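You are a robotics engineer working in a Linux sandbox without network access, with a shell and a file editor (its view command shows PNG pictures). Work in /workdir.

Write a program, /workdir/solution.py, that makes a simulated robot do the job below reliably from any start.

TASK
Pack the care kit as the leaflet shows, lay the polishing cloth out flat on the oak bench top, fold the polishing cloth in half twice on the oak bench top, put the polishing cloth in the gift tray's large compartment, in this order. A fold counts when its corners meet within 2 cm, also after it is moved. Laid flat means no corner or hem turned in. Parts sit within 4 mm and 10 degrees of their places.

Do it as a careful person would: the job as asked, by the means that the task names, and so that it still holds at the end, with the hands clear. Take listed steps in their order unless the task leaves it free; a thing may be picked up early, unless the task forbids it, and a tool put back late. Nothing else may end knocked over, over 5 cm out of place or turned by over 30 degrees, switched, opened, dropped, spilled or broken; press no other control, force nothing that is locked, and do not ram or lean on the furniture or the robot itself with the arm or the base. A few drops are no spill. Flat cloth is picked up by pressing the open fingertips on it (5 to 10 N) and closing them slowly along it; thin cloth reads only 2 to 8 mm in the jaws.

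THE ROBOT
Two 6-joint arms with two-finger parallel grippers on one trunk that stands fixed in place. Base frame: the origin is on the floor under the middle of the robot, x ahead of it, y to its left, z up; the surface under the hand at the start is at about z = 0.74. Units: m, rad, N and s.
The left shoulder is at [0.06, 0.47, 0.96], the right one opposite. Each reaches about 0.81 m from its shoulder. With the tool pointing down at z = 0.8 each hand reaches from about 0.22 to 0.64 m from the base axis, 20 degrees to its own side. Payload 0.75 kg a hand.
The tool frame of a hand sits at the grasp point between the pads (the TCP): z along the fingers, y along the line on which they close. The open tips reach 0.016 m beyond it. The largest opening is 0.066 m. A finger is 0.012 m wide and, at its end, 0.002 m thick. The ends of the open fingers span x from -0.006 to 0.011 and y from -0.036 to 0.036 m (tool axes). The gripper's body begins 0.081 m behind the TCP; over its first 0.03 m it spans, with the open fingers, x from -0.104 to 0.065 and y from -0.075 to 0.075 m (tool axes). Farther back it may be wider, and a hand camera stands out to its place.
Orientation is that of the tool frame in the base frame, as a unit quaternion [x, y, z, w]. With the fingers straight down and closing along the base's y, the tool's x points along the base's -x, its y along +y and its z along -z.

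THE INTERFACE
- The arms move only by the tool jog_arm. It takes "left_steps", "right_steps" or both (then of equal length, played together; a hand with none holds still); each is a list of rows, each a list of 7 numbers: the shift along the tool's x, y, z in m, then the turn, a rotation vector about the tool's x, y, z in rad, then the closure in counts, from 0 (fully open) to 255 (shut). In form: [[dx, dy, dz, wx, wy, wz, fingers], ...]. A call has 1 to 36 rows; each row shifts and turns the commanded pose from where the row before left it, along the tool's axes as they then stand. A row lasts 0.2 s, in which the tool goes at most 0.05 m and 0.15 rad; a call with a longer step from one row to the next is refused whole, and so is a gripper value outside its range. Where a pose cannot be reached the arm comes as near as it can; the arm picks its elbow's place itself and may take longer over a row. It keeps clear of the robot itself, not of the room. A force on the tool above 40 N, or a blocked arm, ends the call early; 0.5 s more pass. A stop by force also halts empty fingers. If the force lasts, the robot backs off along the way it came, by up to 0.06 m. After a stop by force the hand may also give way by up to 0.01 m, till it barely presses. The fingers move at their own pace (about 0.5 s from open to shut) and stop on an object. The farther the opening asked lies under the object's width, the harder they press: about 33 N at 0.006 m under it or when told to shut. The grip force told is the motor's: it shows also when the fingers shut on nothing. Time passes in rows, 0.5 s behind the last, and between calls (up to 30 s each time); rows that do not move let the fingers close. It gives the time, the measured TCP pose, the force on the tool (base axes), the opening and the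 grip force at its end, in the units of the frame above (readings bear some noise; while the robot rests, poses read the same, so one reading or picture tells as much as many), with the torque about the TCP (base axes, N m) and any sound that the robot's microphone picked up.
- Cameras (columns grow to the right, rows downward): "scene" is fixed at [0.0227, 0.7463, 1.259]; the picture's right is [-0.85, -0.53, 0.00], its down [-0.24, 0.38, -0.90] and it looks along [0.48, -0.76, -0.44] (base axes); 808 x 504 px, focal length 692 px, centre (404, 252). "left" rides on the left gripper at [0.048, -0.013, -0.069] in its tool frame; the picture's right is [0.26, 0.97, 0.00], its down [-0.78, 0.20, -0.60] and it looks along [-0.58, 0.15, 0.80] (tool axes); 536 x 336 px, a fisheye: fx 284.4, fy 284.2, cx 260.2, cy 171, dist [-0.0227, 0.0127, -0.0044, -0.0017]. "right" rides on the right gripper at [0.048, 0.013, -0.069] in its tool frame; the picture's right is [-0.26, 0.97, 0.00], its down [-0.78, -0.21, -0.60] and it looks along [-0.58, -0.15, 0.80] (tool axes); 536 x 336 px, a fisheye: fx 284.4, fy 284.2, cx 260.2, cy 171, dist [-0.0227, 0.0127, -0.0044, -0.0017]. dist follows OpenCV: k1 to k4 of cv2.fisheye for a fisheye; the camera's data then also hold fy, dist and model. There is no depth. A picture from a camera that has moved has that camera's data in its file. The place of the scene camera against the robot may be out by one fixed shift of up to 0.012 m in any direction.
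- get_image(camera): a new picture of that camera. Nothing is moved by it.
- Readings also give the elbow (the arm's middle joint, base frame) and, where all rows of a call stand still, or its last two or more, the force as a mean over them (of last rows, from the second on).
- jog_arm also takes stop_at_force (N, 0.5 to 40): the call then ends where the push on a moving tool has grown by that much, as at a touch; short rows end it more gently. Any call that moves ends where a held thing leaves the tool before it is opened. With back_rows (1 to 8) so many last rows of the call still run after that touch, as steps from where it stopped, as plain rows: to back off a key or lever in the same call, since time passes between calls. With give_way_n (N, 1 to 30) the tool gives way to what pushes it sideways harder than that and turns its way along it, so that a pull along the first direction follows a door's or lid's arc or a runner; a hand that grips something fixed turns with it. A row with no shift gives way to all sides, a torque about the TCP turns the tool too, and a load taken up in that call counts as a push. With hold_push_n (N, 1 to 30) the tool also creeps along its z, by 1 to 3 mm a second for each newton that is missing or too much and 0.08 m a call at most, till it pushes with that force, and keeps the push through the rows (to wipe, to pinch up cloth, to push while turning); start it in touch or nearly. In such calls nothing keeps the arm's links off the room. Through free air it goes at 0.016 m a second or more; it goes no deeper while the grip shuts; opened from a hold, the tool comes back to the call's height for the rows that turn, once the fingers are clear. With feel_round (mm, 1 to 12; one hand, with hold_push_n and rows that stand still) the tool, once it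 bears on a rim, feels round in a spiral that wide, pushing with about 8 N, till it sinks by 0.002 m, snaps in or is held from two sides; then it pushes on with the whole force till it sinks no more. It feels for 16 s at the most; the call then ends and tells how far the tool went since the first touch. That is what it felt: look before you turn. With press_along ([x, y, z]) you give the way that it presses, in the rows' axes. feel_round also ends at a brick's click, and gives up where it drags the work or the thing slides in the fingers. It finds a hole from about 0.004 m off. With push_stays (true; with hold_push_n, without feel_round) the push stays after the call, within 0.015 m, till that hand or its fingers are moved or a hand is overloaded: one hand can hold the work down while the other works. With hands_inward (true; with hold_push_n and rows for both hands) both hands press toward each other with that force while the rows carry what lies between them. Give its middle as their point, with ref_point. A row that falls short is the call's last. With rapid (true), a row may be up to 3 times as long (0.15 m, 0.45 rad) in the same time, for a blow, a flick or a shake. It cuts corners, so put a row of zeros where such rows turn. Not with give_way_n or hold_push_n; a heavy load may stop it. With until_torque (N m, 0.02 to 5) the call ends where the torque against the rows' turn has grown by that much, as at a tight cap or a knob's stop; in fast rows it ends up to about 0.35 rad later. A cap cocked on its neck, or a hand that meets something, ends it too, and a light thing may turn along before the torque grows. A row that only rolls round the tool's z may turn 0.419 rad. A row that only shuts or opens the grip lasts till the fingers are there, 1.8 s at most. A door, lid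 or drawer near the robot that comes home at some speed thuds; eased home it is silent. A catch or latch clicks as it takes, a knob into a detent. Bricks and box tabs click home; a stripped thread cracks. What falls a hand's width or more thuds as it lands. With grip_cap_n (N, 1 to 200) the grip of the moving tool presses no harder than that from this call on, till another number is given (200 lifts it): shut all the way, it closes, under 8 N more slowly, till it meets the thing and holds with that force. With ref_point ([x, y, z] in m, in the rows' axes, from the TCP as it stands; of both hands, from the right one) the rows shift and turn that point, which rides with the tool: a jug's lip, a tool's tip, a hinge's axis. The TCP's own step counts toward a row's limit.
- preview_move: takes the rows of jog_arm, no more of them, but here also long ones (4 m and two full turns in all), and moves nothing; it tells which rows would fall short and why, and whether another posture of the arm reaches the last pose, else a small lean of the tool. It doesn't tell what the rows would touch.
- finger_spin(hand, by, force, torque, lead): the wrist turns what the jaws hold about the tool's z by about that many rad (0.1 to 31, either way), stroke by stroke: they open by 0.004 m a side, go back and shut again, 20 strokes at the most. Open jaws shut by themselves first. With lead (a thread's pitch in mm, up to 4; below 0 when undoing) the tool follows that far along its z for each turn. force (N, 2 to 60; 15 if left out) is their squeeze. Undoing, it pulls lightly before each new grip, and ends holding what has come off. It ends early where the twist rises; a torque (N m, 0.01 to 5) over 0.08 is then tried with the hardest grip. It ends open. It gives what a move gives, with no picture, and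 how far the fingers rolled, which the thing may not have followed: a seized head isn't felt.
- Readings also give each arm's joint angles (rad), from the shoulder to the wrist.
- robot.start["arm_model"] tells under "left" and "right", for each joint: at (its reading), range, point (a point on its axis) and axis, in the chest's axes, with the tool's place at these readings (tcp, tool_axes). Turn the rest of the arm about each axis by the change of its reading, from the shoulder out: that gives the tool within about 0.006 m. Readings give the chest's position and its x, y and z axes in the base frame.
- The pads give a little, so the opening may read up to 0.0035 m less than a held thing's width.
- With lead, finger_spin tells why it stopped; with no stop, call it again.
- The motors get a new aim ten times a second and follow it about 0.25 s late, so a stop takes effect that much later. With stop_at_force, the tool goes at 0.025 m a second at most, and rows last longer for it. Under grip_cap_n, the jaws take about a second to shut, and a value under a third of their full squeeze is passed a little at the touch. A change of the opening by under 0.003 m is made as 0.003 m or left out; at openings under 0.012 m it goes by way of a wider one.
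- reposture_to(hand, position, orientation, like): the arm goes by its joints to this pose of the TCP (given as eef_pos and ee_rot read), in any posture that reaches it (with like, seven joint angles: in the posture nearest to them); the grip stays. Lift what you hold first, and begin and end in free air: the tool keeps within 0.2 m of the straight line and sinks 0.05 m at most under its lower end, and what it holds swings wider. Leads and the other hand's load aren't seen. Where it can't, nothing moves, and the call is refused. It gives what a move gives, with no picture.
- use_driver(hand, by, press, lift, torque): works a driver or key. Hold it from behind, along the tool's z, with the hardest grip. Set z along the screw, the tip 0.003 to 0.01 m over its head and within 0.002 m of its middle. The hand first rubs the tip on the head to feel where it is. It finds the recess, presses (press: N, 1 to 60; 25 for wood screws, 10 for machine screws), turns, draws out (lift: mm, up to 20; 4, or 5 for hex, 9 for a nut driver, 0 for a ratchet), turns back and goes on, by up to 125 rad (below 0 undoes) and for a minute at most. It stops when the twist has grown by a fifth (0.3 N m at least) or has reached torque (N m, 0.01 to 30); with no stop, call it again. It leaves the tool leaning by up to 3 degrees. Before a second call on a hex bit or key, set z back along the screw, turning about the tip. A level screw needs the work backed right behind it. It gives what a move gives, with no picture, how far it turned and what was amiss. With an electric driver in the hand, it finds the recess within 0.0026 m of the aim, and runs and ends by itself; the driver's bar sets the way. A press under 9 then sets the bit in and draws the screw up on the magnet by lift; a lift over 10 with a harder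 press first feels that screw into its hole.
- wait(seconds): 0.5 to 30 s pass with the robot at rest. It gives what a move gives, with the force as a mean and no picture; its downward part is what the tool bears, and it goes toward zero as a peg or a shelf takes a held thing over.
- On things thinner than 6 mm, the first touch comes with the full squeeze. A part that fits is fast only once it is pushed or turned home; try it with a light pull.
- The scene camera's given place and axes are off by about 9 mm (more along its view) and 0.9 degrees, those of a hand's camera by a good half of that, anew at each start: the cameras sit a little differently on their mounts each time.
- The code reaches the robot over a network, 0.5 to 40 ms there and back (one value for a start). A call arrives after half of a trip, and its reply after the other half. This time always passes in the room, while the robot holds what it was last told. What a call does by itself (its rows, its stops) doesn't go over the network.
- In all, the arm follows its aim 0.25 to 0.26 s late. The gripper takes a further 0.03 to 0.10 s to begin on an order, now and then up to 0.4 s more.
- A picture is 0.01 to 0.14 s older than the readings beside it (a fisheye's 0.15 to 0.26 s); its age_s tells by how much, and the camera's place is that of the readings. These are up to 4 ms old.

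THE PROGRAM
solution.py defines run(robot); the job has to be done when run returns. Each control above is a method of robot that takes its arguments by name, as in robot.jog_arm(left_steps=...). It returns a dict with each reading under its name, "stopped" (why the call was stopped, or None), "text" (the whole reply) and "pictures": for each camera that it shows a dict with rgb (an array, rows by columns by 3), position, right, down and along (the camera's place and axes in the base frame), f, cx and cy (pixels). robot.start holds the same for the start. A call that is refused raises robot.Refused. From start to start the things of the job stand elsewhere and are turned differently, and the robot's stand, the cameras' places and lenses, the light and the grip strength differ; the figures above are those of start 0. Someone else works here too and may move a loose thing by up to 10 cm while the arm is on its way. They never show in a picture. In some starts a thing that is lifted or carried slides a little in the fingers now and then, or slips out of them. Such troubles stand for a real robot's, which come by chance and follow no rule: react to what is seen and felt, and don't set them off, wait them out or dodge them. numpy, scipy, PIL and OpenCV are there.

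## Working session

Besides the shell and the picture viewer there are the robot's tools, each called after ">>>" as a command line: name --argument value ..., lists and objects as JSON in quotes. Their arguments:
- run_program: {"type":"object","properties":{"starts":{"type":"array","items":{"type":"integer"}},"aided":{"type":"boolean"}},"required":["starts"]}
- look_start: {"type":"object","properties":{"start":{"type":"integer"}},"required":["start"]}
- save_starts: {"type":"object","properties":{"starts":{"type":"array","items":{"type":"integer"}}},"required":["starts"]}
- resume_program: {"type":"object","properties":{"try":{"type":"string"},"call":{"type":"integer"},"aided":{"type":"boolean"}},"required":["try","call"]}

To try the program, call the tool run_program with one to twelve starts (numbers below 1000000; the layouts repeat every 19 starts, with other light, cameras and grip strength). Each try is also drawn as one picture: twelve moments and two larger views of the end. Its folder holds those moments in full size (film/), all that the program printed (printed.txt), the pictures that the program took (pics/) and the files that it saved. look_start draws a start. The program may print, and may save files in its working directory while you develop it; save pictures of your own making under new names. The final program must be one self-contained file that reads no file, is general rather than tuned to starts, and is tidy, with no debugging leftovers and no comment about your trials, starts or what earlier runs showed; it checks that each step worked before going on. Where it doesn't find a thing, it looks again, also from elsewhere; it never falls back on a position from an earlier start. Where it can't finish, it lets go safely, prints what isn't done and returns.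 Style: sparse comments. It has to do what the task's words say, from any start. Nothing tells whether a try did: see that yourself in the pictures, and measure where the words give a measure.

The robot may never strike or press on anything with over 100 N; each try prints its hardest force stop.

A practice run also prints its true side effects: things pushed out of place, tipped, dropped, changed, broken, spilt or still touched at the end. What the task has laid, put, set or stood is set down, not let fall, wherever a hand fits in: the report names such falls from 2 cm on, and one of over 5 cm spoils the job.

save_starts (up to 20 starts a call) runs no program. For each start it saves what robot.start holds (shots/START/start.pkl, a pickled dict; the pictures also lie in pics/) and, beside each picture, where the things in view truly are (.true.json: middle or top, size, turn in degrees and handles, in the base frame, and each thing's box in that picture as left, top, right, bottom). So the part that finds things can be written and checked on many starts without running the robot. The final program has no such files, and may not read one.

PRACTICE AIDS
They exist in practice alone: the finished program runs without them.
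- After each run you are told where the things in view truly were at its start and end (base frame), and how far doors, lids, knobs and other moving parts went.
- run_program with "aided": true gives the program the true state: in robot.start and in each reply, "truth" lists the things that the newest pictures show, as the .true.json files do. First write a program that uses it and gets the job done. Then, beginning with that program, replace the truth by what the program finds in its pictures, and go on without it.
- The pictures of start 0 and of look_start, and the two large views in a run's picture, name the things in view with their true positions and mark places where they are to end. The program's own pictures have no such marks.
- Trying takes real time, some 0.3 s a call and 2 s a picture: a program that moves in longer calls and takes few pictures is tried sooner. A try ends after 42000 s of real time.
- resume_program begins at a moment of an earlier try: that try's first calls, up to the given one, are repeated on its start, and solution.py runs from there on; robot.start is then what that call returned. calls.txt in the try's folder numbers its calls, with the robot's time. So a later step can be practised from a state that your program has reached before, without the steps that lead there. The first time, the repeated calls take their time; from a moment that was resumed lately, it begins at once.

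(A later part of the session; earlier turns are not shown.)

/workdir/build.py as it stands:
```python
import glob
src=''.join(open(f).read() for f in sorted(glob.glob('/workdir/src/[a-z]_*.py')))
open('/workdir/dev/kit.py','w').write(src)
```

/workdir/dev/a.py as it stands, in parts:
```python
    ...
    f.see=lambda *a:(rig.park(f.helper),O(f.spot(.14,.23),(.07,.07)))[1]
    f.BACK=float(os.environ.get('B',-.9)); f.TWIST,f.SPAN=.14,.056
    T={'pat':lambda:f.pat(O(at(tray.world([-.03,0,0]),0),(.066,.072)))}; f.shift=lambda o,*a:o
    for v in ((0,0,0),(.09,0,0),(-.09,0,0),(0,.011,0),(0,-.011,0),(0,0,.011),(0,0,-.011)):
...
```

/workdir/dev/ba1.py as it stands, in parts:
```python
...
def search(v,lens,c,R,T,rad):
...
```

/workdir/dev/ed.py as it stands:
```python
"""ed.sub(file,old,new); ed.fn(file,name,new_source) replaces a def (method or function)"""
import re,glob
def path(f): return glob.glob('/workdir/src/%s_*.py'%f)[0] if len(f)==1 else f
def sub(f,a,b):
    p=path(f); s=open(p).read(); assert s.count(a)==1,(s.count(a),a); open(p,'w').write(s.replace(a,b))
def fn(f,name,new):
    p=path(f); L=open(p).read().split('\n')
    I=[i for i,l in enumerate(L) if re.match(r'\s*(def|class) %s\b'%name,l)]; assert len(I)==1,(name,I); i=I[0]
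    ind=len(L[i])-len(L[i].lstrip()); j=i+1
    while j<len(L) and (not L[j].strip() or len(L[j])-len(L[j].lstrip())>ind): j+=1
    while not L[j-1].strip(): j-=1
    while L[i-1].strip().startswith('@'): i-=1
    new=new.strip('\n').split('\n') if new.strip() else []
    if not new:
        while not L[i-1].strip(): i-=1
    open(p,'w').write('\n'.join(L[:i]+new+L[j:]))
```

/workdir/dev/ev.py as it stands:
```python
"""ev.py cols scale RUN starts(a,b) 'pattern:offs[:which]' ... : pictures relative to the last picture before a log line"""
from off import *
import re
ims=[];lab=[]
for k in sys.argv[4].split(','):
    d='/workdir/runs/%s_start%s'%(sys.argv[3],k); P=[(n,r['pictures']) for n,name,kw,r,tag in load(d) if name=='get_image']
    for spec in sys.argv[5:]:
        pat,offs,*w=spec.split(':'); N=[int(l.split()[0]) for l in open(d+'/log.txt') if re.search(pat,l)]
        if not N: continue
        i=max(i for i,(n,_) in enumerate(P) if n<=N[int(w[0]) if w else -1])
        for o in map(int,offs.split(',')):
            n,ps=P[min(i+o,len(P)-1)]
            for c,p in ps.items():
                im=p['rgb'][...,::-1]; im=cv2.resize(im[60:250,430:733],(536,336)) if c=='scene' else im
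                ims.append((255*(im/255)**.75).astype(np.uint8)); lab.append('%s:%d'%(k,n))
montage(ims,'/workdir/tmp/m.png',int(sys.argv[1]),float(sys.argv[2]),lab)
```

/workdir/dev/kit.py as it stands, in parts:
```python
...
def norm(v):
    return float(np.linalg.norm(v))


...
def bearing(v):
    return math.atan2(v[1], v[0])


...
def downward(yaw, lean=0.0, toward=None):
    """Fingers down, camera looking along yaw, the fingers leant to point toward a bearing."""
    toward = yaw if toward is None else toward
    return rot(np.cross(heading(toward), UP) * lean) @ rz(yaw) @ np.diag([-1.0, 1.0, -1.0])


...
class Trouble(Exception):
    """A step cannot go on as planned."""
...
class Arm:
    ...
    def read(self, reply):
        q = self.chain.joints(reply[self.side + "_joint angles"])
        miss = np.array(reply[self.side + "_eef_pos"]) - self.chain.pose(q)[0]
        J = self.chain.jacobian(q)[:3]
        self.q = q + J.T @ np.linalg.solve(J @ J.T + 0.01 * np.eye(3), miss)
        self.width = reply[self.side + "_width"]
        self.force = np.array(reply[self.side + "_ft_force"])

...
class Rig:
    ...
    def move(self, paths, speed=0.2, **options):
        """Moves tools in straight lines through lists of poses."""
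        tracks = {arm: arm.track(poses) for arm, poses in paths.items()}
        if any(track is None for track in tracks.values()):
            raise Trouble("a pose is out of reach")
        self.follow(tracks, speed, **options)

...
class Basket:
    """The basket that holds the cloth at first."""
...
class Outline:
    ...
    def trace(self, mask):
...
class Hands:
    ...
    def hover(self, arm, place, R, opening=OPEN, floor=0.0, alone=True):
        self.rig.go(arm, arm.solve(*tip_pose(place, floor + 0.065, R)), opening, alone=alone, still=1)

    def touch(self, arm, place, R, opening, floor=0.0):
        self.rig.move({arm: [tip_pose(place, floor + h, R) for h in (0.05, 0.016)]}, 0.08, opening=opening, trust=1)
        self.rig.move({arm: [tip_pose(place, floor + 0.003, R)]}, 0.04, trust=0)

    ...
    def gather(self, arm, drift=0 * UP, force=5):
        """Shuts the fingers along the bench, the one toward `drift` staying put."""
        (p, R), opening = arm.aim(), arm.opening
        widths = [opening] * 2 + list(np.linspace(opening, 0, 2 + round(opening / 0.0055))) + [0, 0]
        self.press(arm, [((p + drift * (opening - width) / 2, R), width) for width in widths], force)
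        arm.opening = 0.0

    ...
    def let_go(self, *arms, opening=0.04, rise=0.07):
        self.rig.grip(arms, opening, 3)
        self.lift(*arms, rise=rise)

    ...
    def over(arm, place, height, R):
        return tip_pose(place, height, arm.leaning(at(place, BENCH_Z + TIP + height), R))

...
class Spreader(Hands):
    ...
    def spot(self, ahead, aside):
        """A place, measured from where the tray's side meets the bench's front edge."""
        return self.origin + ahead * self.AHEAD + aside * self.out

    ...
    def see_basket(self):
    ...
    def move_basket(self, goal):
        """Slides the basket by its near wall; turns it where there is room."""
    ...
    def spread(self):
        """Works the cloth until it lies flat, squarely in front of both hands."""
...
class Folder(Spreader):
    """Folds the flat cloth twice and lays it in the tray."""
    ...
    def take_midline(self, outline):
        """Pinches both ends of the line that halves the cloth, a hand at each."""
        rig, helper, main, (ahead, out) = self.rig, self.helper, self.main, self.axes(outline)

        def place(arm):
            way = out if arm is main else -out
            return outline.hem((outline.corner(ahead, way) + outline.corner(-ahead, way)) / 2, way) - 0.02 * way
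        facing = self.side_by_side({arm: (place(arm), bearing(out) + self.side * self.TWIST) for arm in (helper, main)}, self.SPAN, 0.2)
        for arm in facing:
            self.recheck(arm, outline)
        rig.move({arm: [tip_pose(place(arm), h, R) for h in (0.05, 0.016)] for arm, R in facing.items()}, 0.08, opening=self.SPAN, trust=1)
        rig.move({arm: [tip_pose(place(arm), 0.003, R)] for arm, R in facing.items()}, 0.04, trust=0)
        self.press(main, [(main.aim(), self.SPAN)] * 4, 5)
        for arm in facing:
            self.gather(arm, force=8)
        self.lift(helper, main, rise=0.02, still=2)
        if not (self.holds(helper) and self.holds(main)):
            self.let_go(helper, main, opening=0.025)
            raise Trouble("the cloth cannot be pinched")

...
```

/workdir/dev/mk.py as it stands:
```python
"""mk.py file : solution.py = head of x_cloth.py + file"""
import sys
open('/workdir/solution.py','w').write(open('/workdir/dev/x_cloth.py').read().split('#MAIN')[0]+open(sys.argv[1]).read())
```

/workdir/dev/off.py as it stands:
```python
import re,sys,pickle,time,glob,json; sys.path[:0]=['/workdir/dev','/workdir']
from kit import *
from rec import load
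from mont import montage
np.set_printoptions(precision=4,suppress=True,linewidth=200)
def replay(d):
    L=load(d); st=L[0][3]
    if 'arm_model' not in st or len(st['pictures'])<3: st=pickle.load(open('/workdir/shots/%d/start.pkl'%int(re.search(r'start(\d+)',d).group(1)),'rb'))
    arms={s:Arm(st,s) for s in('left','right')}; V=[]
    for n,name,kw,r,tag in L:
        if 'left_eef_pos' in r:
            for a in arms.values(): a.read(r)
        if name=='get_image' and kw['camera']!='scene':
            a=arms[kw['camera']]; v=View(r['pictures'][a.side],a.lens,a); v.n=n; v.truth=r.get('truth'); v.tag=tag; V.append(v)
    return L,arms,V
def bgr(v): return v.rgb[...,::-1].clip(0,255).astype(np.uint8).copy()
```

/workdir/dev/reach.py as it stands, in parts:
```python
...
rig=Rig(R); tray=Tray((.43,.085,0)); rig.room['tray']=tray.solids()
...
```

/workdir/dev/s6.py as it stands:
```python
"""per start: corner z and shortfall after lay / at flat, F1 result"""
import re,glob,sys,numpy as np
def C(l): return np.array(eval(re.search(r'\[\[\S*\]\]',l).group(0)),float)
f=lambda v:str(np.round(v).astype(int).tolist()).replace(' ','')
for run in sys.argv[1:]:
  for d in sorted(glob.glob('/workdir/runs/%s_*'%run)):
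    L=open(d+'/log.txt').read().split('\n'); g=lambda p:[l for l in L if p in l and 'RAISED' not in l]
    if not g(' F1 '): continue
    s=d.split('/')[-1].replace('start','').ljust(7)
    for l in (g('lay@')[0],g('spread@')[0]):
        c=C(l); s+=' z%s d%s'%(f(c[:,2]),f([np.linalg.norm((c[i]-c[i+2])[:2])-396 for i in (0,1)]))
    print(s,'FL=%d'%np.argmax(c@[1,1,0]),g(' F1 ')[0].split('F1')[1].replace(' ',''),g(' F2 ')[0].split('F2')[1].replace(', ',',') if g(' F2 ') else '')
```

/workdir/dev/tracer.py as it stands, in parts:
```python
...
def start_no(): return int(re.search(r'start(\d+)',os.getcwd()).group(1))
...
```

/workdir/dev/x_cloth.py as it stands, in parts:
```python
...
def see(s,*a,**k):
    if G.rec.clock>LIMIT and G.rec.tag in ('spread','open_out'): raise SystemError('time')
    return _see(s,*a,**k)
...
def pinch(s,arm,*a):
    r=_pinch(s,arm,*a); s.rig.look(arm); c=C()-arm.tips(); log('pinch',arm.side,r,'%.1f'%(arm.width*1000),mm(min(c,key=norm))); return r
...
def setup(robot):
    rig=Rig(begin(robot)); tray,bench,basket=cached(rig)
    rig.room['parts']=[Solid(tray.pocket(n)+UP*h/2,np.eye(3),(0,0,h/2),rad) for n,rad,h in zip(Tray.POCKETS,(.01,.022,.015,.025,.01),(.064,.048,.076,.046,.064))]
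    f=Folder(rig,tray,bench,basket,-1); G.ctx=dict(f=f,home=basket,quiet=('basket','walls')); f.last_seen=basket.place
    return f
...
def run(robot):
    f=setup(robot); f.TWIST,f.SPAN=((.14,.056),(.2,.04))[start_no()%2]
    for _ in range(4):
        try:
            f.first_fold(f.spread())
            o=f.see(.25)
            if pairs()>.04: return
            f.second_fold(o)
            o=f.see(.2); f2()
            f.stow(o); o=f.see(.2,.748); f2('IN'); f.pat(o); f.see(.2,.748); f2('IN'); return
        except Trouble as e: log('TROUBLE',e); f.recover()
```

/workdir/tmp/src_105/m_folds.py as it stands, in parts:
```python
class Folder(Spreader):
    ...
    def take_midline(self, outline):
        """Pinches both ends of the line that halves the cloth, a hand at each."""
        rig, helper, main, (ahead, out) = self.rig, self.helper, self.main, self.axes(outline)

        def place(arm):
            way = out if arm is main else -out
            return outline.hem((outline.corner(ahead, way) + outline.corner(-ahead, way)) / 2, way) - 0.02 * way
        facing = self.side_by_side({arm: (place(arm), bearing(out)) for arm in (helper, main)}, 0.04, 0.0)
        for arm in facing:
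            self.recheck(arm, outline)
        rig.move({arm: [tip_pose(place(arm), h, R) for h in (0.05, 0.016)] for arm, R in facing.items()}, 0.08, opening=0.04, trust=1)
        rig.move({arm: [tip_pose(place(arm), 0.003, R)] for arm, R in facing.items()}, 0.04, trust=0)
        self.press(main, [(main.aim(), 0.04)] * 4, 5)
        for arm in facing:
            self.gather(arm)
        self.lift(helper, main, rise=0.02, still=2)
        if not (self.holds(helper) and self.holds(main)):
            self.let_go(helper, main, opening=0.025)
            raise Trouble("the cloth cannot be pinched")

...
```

View /workdir/tmp/m.png

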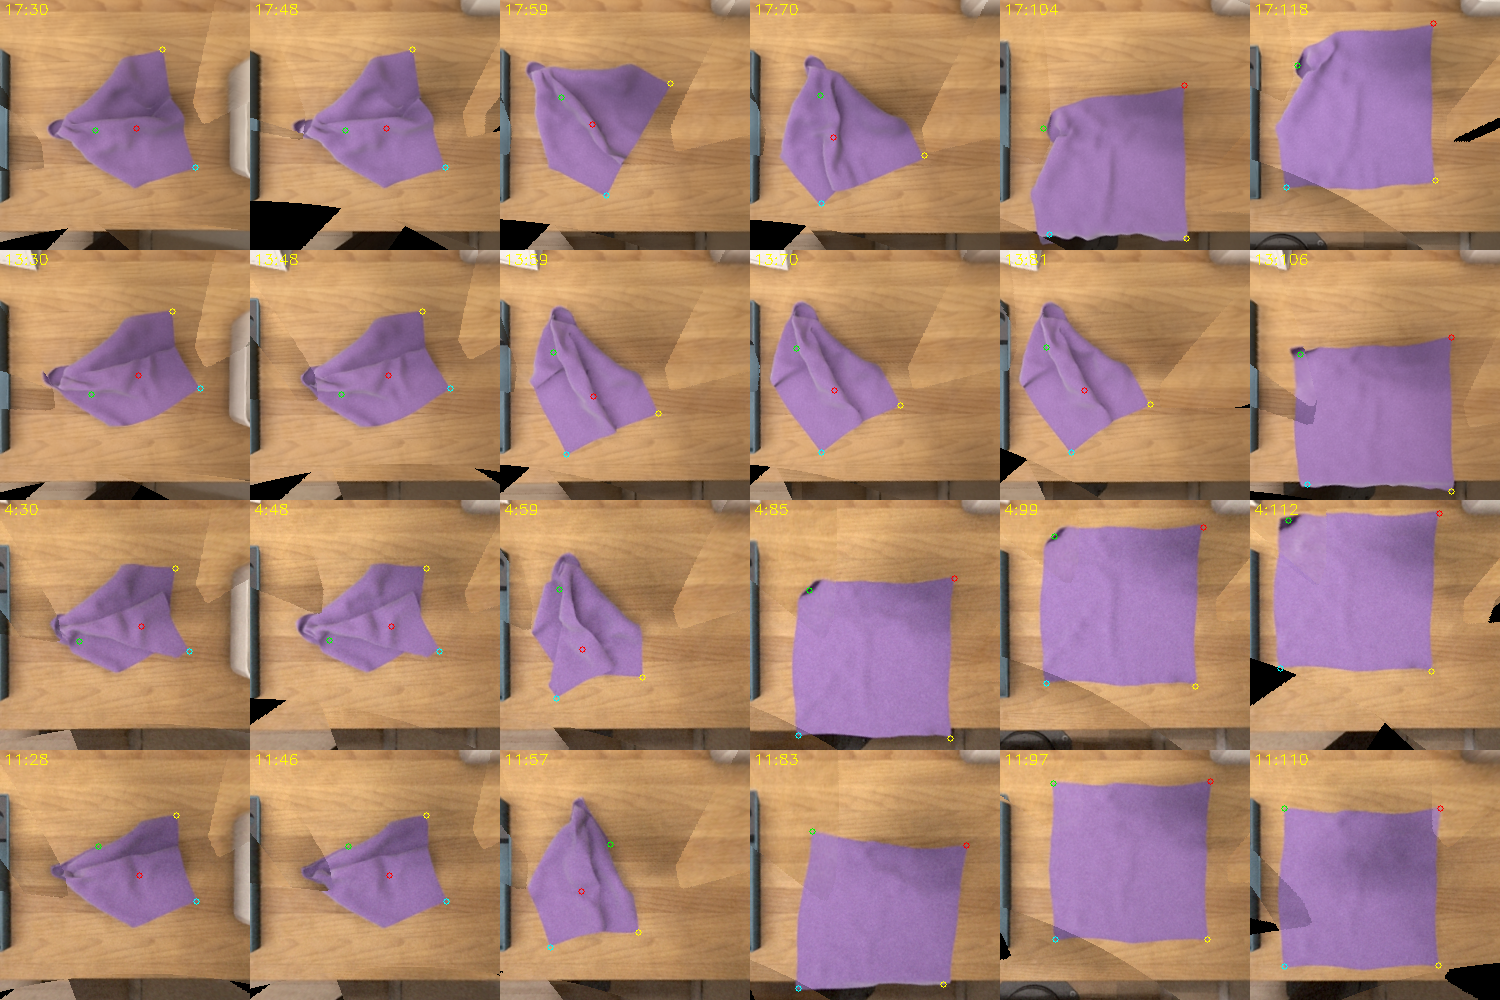

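```bash
cd /workdir/dev; cat > s7.py <<'EOF'
"""draw_out: c1 relative to pinch, after draw_out, outcome"""
import re,glob,sys,numpy as np
def C(l): return np.array(eval(re.search(r'\[\[\S*\]\]',l).group(0)),float)
f=lambda v:str(np.round(v).astype(int).tolist()).replace(' ','')
R=[]
for run in sys.argv[1:]:
  for d in sorted(glob.glob('/workdir/runs/%s_*'%run)):
    L=open(d+'/log.txt').read().split('\n'); g=lambda p:[l for l in L if p in l and 'RAISED' not in l]
    if not g('lay@'): continue
    i=L.index(g('draw_out@')[0]); p=[l for l in L[:i] if 'pinch right' in l][-1]; sb=[l for l in L[:L.index(p)] if 'see_basket@' in l][-1]
    b=np.array(eval(re.search(r'\[[^\[\]]*\]',sb).group(0))+[0]); c=C(L[i])-(b+[-20,395,0]); e=C(g('lay@')[0])
    R.append((e[1,2],' '.join([d.split('/')[-1].replace('start','').ljust(6),p.split('True')[-1].replace(', ',','),f(c[1]),f(c[0][:2]),'sep%d'%np.linalg.norm(c[2]-c[3]),'u%d'%len([l for l in L[:L.index(g('lay@')[0])] if 'turn@' in l]),'->',f(e[:2,2]),f([np.linalg.norm((e[i]-e[i+2])[:2])-396 for i in (0,1)])])))
for _,s in sorted(R): print(s)
EOF
python3 s7.py 100 102 106 107; python3 ev.py 3 0.9 107 13 'pinch right:-2,-1,0:0'
```

```text
100_11  3.9 [-68,27,-26] [21,-70,1] [-24,-110] sep148 u1 -> [1,1] [-3,-21]
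100_5   4.2 [-47,19,-22] [30,-56,1] [15,-132] sep128 u3 -> [1,1] [-113,-55]
102_12  3.4 [-67,25,-26] [-29,-72,2] [1,-132] sep151 u3 -> [1,1] [-1,-18]
102_13  3.1 [-69,24,-22] [29,-68,1] [2,-135] sep208 u1 -> [1,1] [-5,-19]
102_18  3.7 [-74,25,-25] [50,-60,1] [9,-124] sep209 u1 -> [1,1] [-7,-95]
102_5   2.8 [-45,27,-25] [45,-56,1] [18,-149] sep126 u2 -> [1,1] [-6,-67]
102_7   3.1 [-70,23,-22] [30,-66,1] [17,-135] sep109 u4 -> [1,1] [-8,-36]
106_1   3.5 [-73,29,-27] [6,-52,2] [-34,-132] sep243 u1 -> [3,1] [-38,-35]
106_11  3.6 [-63,27,-23] [63,-57,1] [12,-130] sep155 u1 -> [1,1] [-6,-9]
106_6   4.3 [-69,20,-24] [10,-65,1] [0,-124] sep138 u2 -> [5,1] [-9,-34]
106_9   3.6 [-76,26,-25] [48,-43,1] [27,-123] sep127 u2 -> [1,1] [-4,-10]
107_0   3.6 [-73,26,-28] [70,-52,1] [26,-126] sep184 u2 -> [1,1] [-7,-9]
100_0   3.0 [-66,22,-27] [-84,-47,2] [-20,-126] sep94 u2 -> [14,2] [-12,-16]
100_14  3.4 [-71,26,-21] [61,-61,1] [16,-133] sep159 u2 -> [1,2] [-16,-17]
100_2   3.9 [-66,23,-24] [-78,-22,1] [26,-124] sep137 u6 -> [1,2] [-8,-13]
100_3   3.9 [-65,26,-22] [4,-70,1] [13,-140] sep269 u2 -> [1,2] [-4,-11]
106_0   3.6 [-68,25,-25] [68,-58,1] [60,-119] sep152 u1 -> [1,2] [-15,-18]
106_5   2.9 [-46,24,-22] [26,-30,1] [1,-111] sep145 u1 -> [6,2] [-7,-29]
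106_7   3.1 [-66,21,-24] [32,-65,1] [7,-130] sep203 u1 -> [1,2] [-13,-98]
106_8   3.1 [-67,27,-22] [36,-65,1] [25,-133] sep149 u1 -> [1,2] [-6,-13]
107_10  3.4 [-62,26,-25] [62,-57,1] [5,-134] sep110 u2 -> [1,2] [-6,-16]
107_15  3.8 [-66,27,-21] [69,-50,1] [34,-126] sep222 u1 -> [1,2] [-7,-54]
107_16  3.4 [-70,25,-25] [11,-62,1] [-6,-116] sep90 u4 -> [1,2] [-7,-23]
100_15  3.8 [-68,25,-20] [24,-77,1] [0,-135] sep212 u1 -> [1,3] [-8,-13]
100_4   4.2 [-69,26,-25] [43,-63,1] [14,-133] sep131 u2 -> [1,3] [-8,-16]
102_10  3.4 [-51,27,-26] [43,-67,1] [14,-138] sep138 u2 -> [1,3] [-8,-31]
106_10  3.6 [-62,26,-26] [-43,-43,3] [37,-132] sep170 u1 -> [1,3] [-3,-23]
107_6   3.9 [-67,23,-22] [62,-61,1] [7,-132] sep152 u1 -> [1,3] [-6,-15]
100_9   3.4 [-74,25,-24] [-78,-52,4] [0,-135] sep157 u2 -> [6,4] [-3,-16]
106_3   3.2 [-67,25,-22] [-13,-28,1] [16,-131] sep126 u1 -> [1,4] [-9,-13]
100_16  3.6 [-63,26,-27] [-42,-57,1] [6,-123] sep147 u2 -> [13,5] [-14,-17]
102_0   4.0 [-73,25,-27] [-81,-49,1] [8,-128] sep113 u5 -> [7,5] [-125,-318]
102_1   3.5 [-69,25,-25] [-68,-72,5] [-5,-136] sep156 u1 -> [1,5] [-10,-16]
107_12  3.5 [-57,26,-27] [-53,-68,5] [-45,-111] sep129 u4 -> [1,5] [-5,-15]
100_13  3.1 [-70,29,-20] [48,-58,1] [57,-133] sep171 u2 -> [1,7] [-3,-101]
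107_14  3.2 [-76,24,-21] [22,-53,1] [37,-138] sep123 u2 -> [1,9] [-6,-104]
102_8   3.4 [-65,27,-18] [27,-55,1] [-6,-132] sep205 u2 -> [1,10] [-9,-67]
107_4   3.4 [-70,23,-25] [25,-53,1] [40,-121] sep111 u5 -> [4,10] [-9,-27]
107_18  3.2 [-70,25,-21] [10,-39,1] [21,-124] sep157 u1 -> [1,16] [-11,-50]
102_4   3.2 [-71,23,-26] [-13,-39,1] [-34,-124] sep124 u2 -> [12,18] [-6,-43]
102_17  3.0 [-60,28,-18] [5,-53,3] [22,-125] sep127 u2 -> [1,19] [-4,-23]
107_2   3.1 [-69,25,-25] [10,-46,2] [45,-123] sep156 u1 -> [1,24] [-17,-25]
107_13  3.1 [-68,27,-22] [-22,-49,2] [12,-133] sep144 u3 -> [1,26] [-1,-35]
100_10  3.4 [-64,25,-25] [6,-47,3] [7,-131] sep164 u1 -> [1,28] [-2,-58]
106_2   3.1 [-68,24,-25] [5,-44,3] [29,-120] sep236 u2 -> [20,28] [-105,-71]
106_4   3.4 [-70,24,-24] [-16,-30,1] [10,-139] sep147 u1 -> [1,29] [-5,-50]
107_17  2.7 [-60,17,-22] [5,-58,1] [8,-131] sep215 u2 -> [2,29] [-7,-91]
```

View /workdir/tmp/m.png

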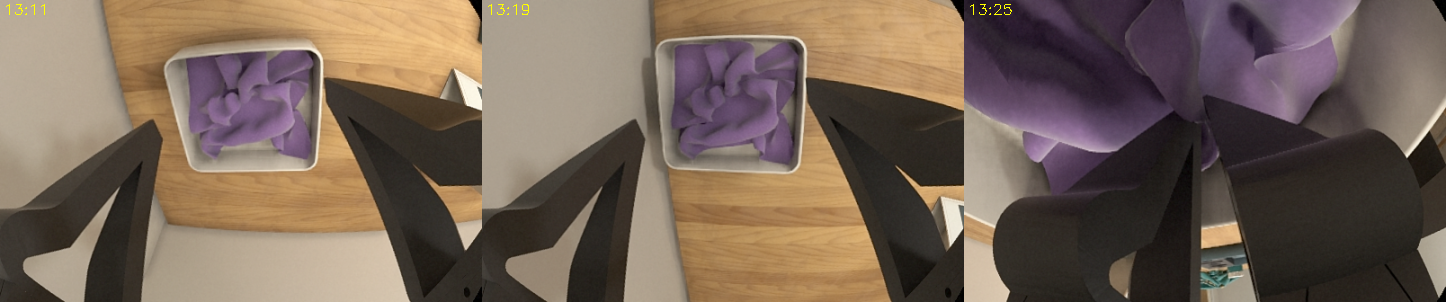

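```bash
cd /workdir/dev; python3 sees.py 6 107_14:65:12 107_18:80:6 102_18:70:3 100_13:80:3
```

```text
(no output)
```

View /workdir/tmp/m.png

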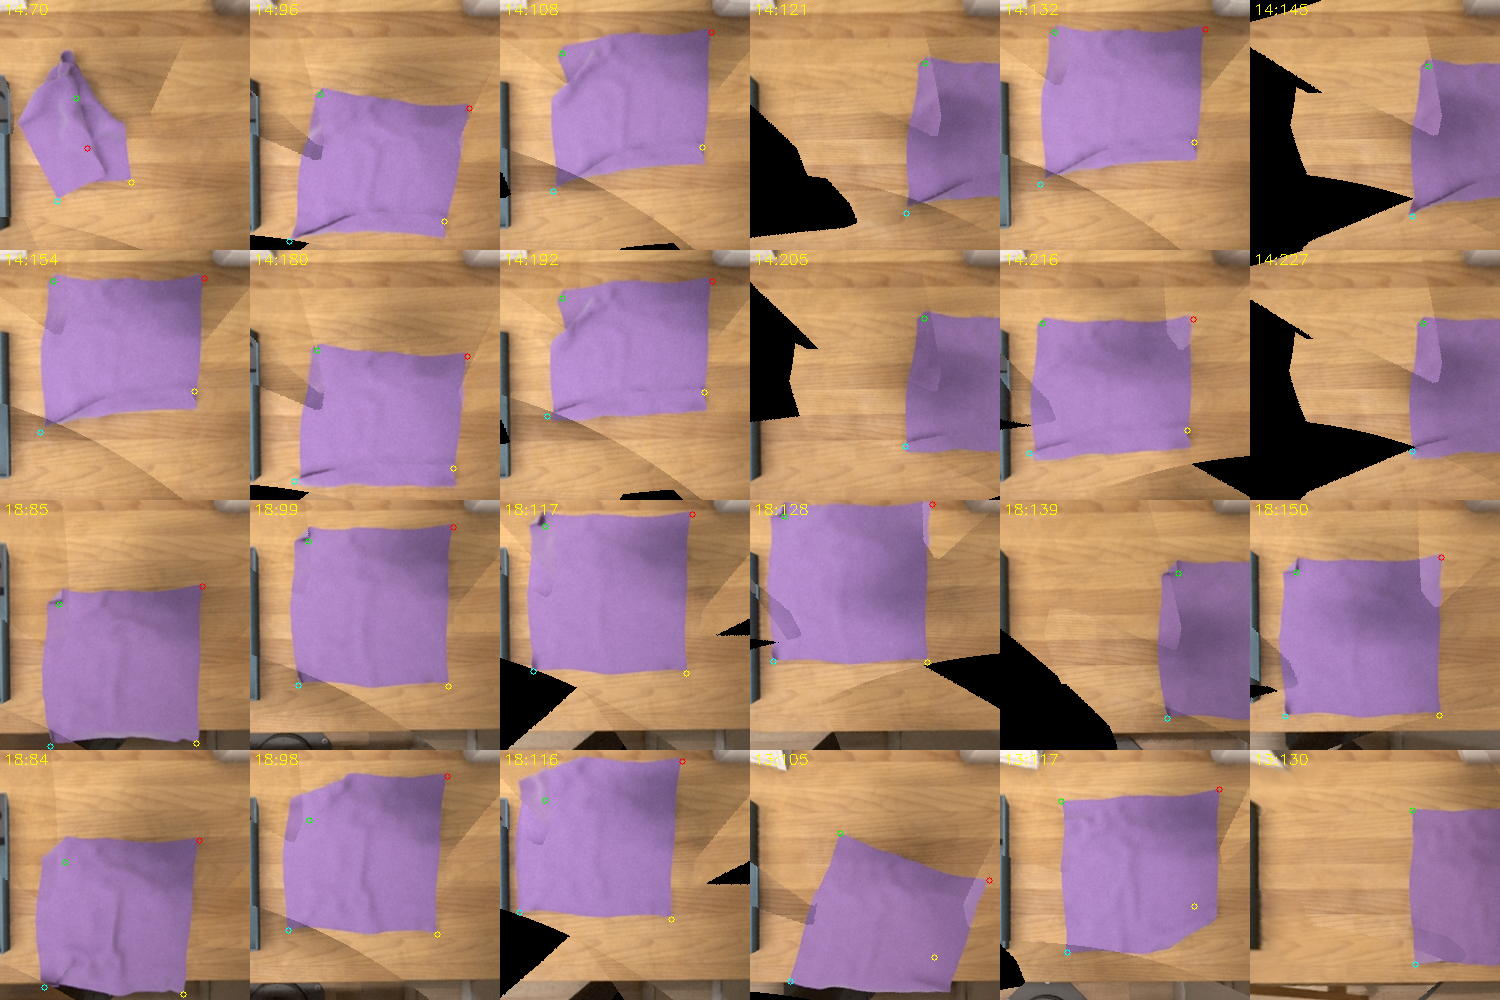

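```bash
cd /workdir/dev; python3 - <<'EOF'
from ed import *
sub('m','self.gather(arm, force=8)','self.gather(arm)')
sub('/workdir/dev/x_cloth.py',"; f.TWIST,f.SPAN=((.14,.056),(.2,.04))[start_no()%2]","")
sub('/workdir/dev/a.py',"    f.BACK=float(os.environ.get('B',-.9)); f.TWIST,f.SPAN=.14,.056\n","")
EOF
cat > x_r.py <<'EOF'
V=[(0.0,.06,0),(0.015,.06,0),(-.02,.06,1),(-.005,.035,0)]
def draw_out(self):
    off,depth,high=V[start_no()%4]; arm, leave = self.main, -self.out
    self.move_basket(Basket(self.spot(0.19, 0.49), 0.0))
    middle, R = self.basket.place + off * self.AHEAD, downward(bearing(leave), 0.4)
    for depth in (depth,depth-.01):
        self.hover(arm, middle + depth * leave, R, 0.04, 0.03)
        self.touch(arm, middle + depth * leave, R, 0.04, 0.007)
        if self.pinch(arm):
            self.last_seen, self.tail = middle + 0.3 * leave, -leave
            path = (0.06, 0.1), (0.135, 0.11), (0.24, 0.065), (0.33, 0.03), (0.395, 0.02), (0.395, 0.012)
            if high: path=(0.06, 0.13), (0.135, 0.14), (0.24, 0.1), (0.33, 0.08), (0.395, 0.05)
            self.rig.move({arm: [self.over(arm, middle + far * leave, height, R) for far, height in path]}, 0.1)
            self.let_go(arm, rise=0.09)
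            return self.see_basket()
        self.let_go(arm)
    raise Trouble("no")
Folder.draw_out=draw_out; trace(Folder,'draw_out')
_lay=Folder.lay
def lay(s,w): _lay(s,w); s.see(); raise SystemError('done')
Folder.lay=lay; LIMIT=230
@guarded
def run(robot): setup(robot).spread()
EOF
python3 ../build.py; python3 mk.py x_r.py; python3 smoke.py 106_start11 2>&1 | tail -3
```

```text
 105  213   open_out@52 RAISED SystemError('done')
 105  213  spread@0 RAISED SystemError('done')
 105  213  EXC SystemError('done') [('run', 63), ('spread', 2120), ('open_out', 2064), ('lay', 60)]
```

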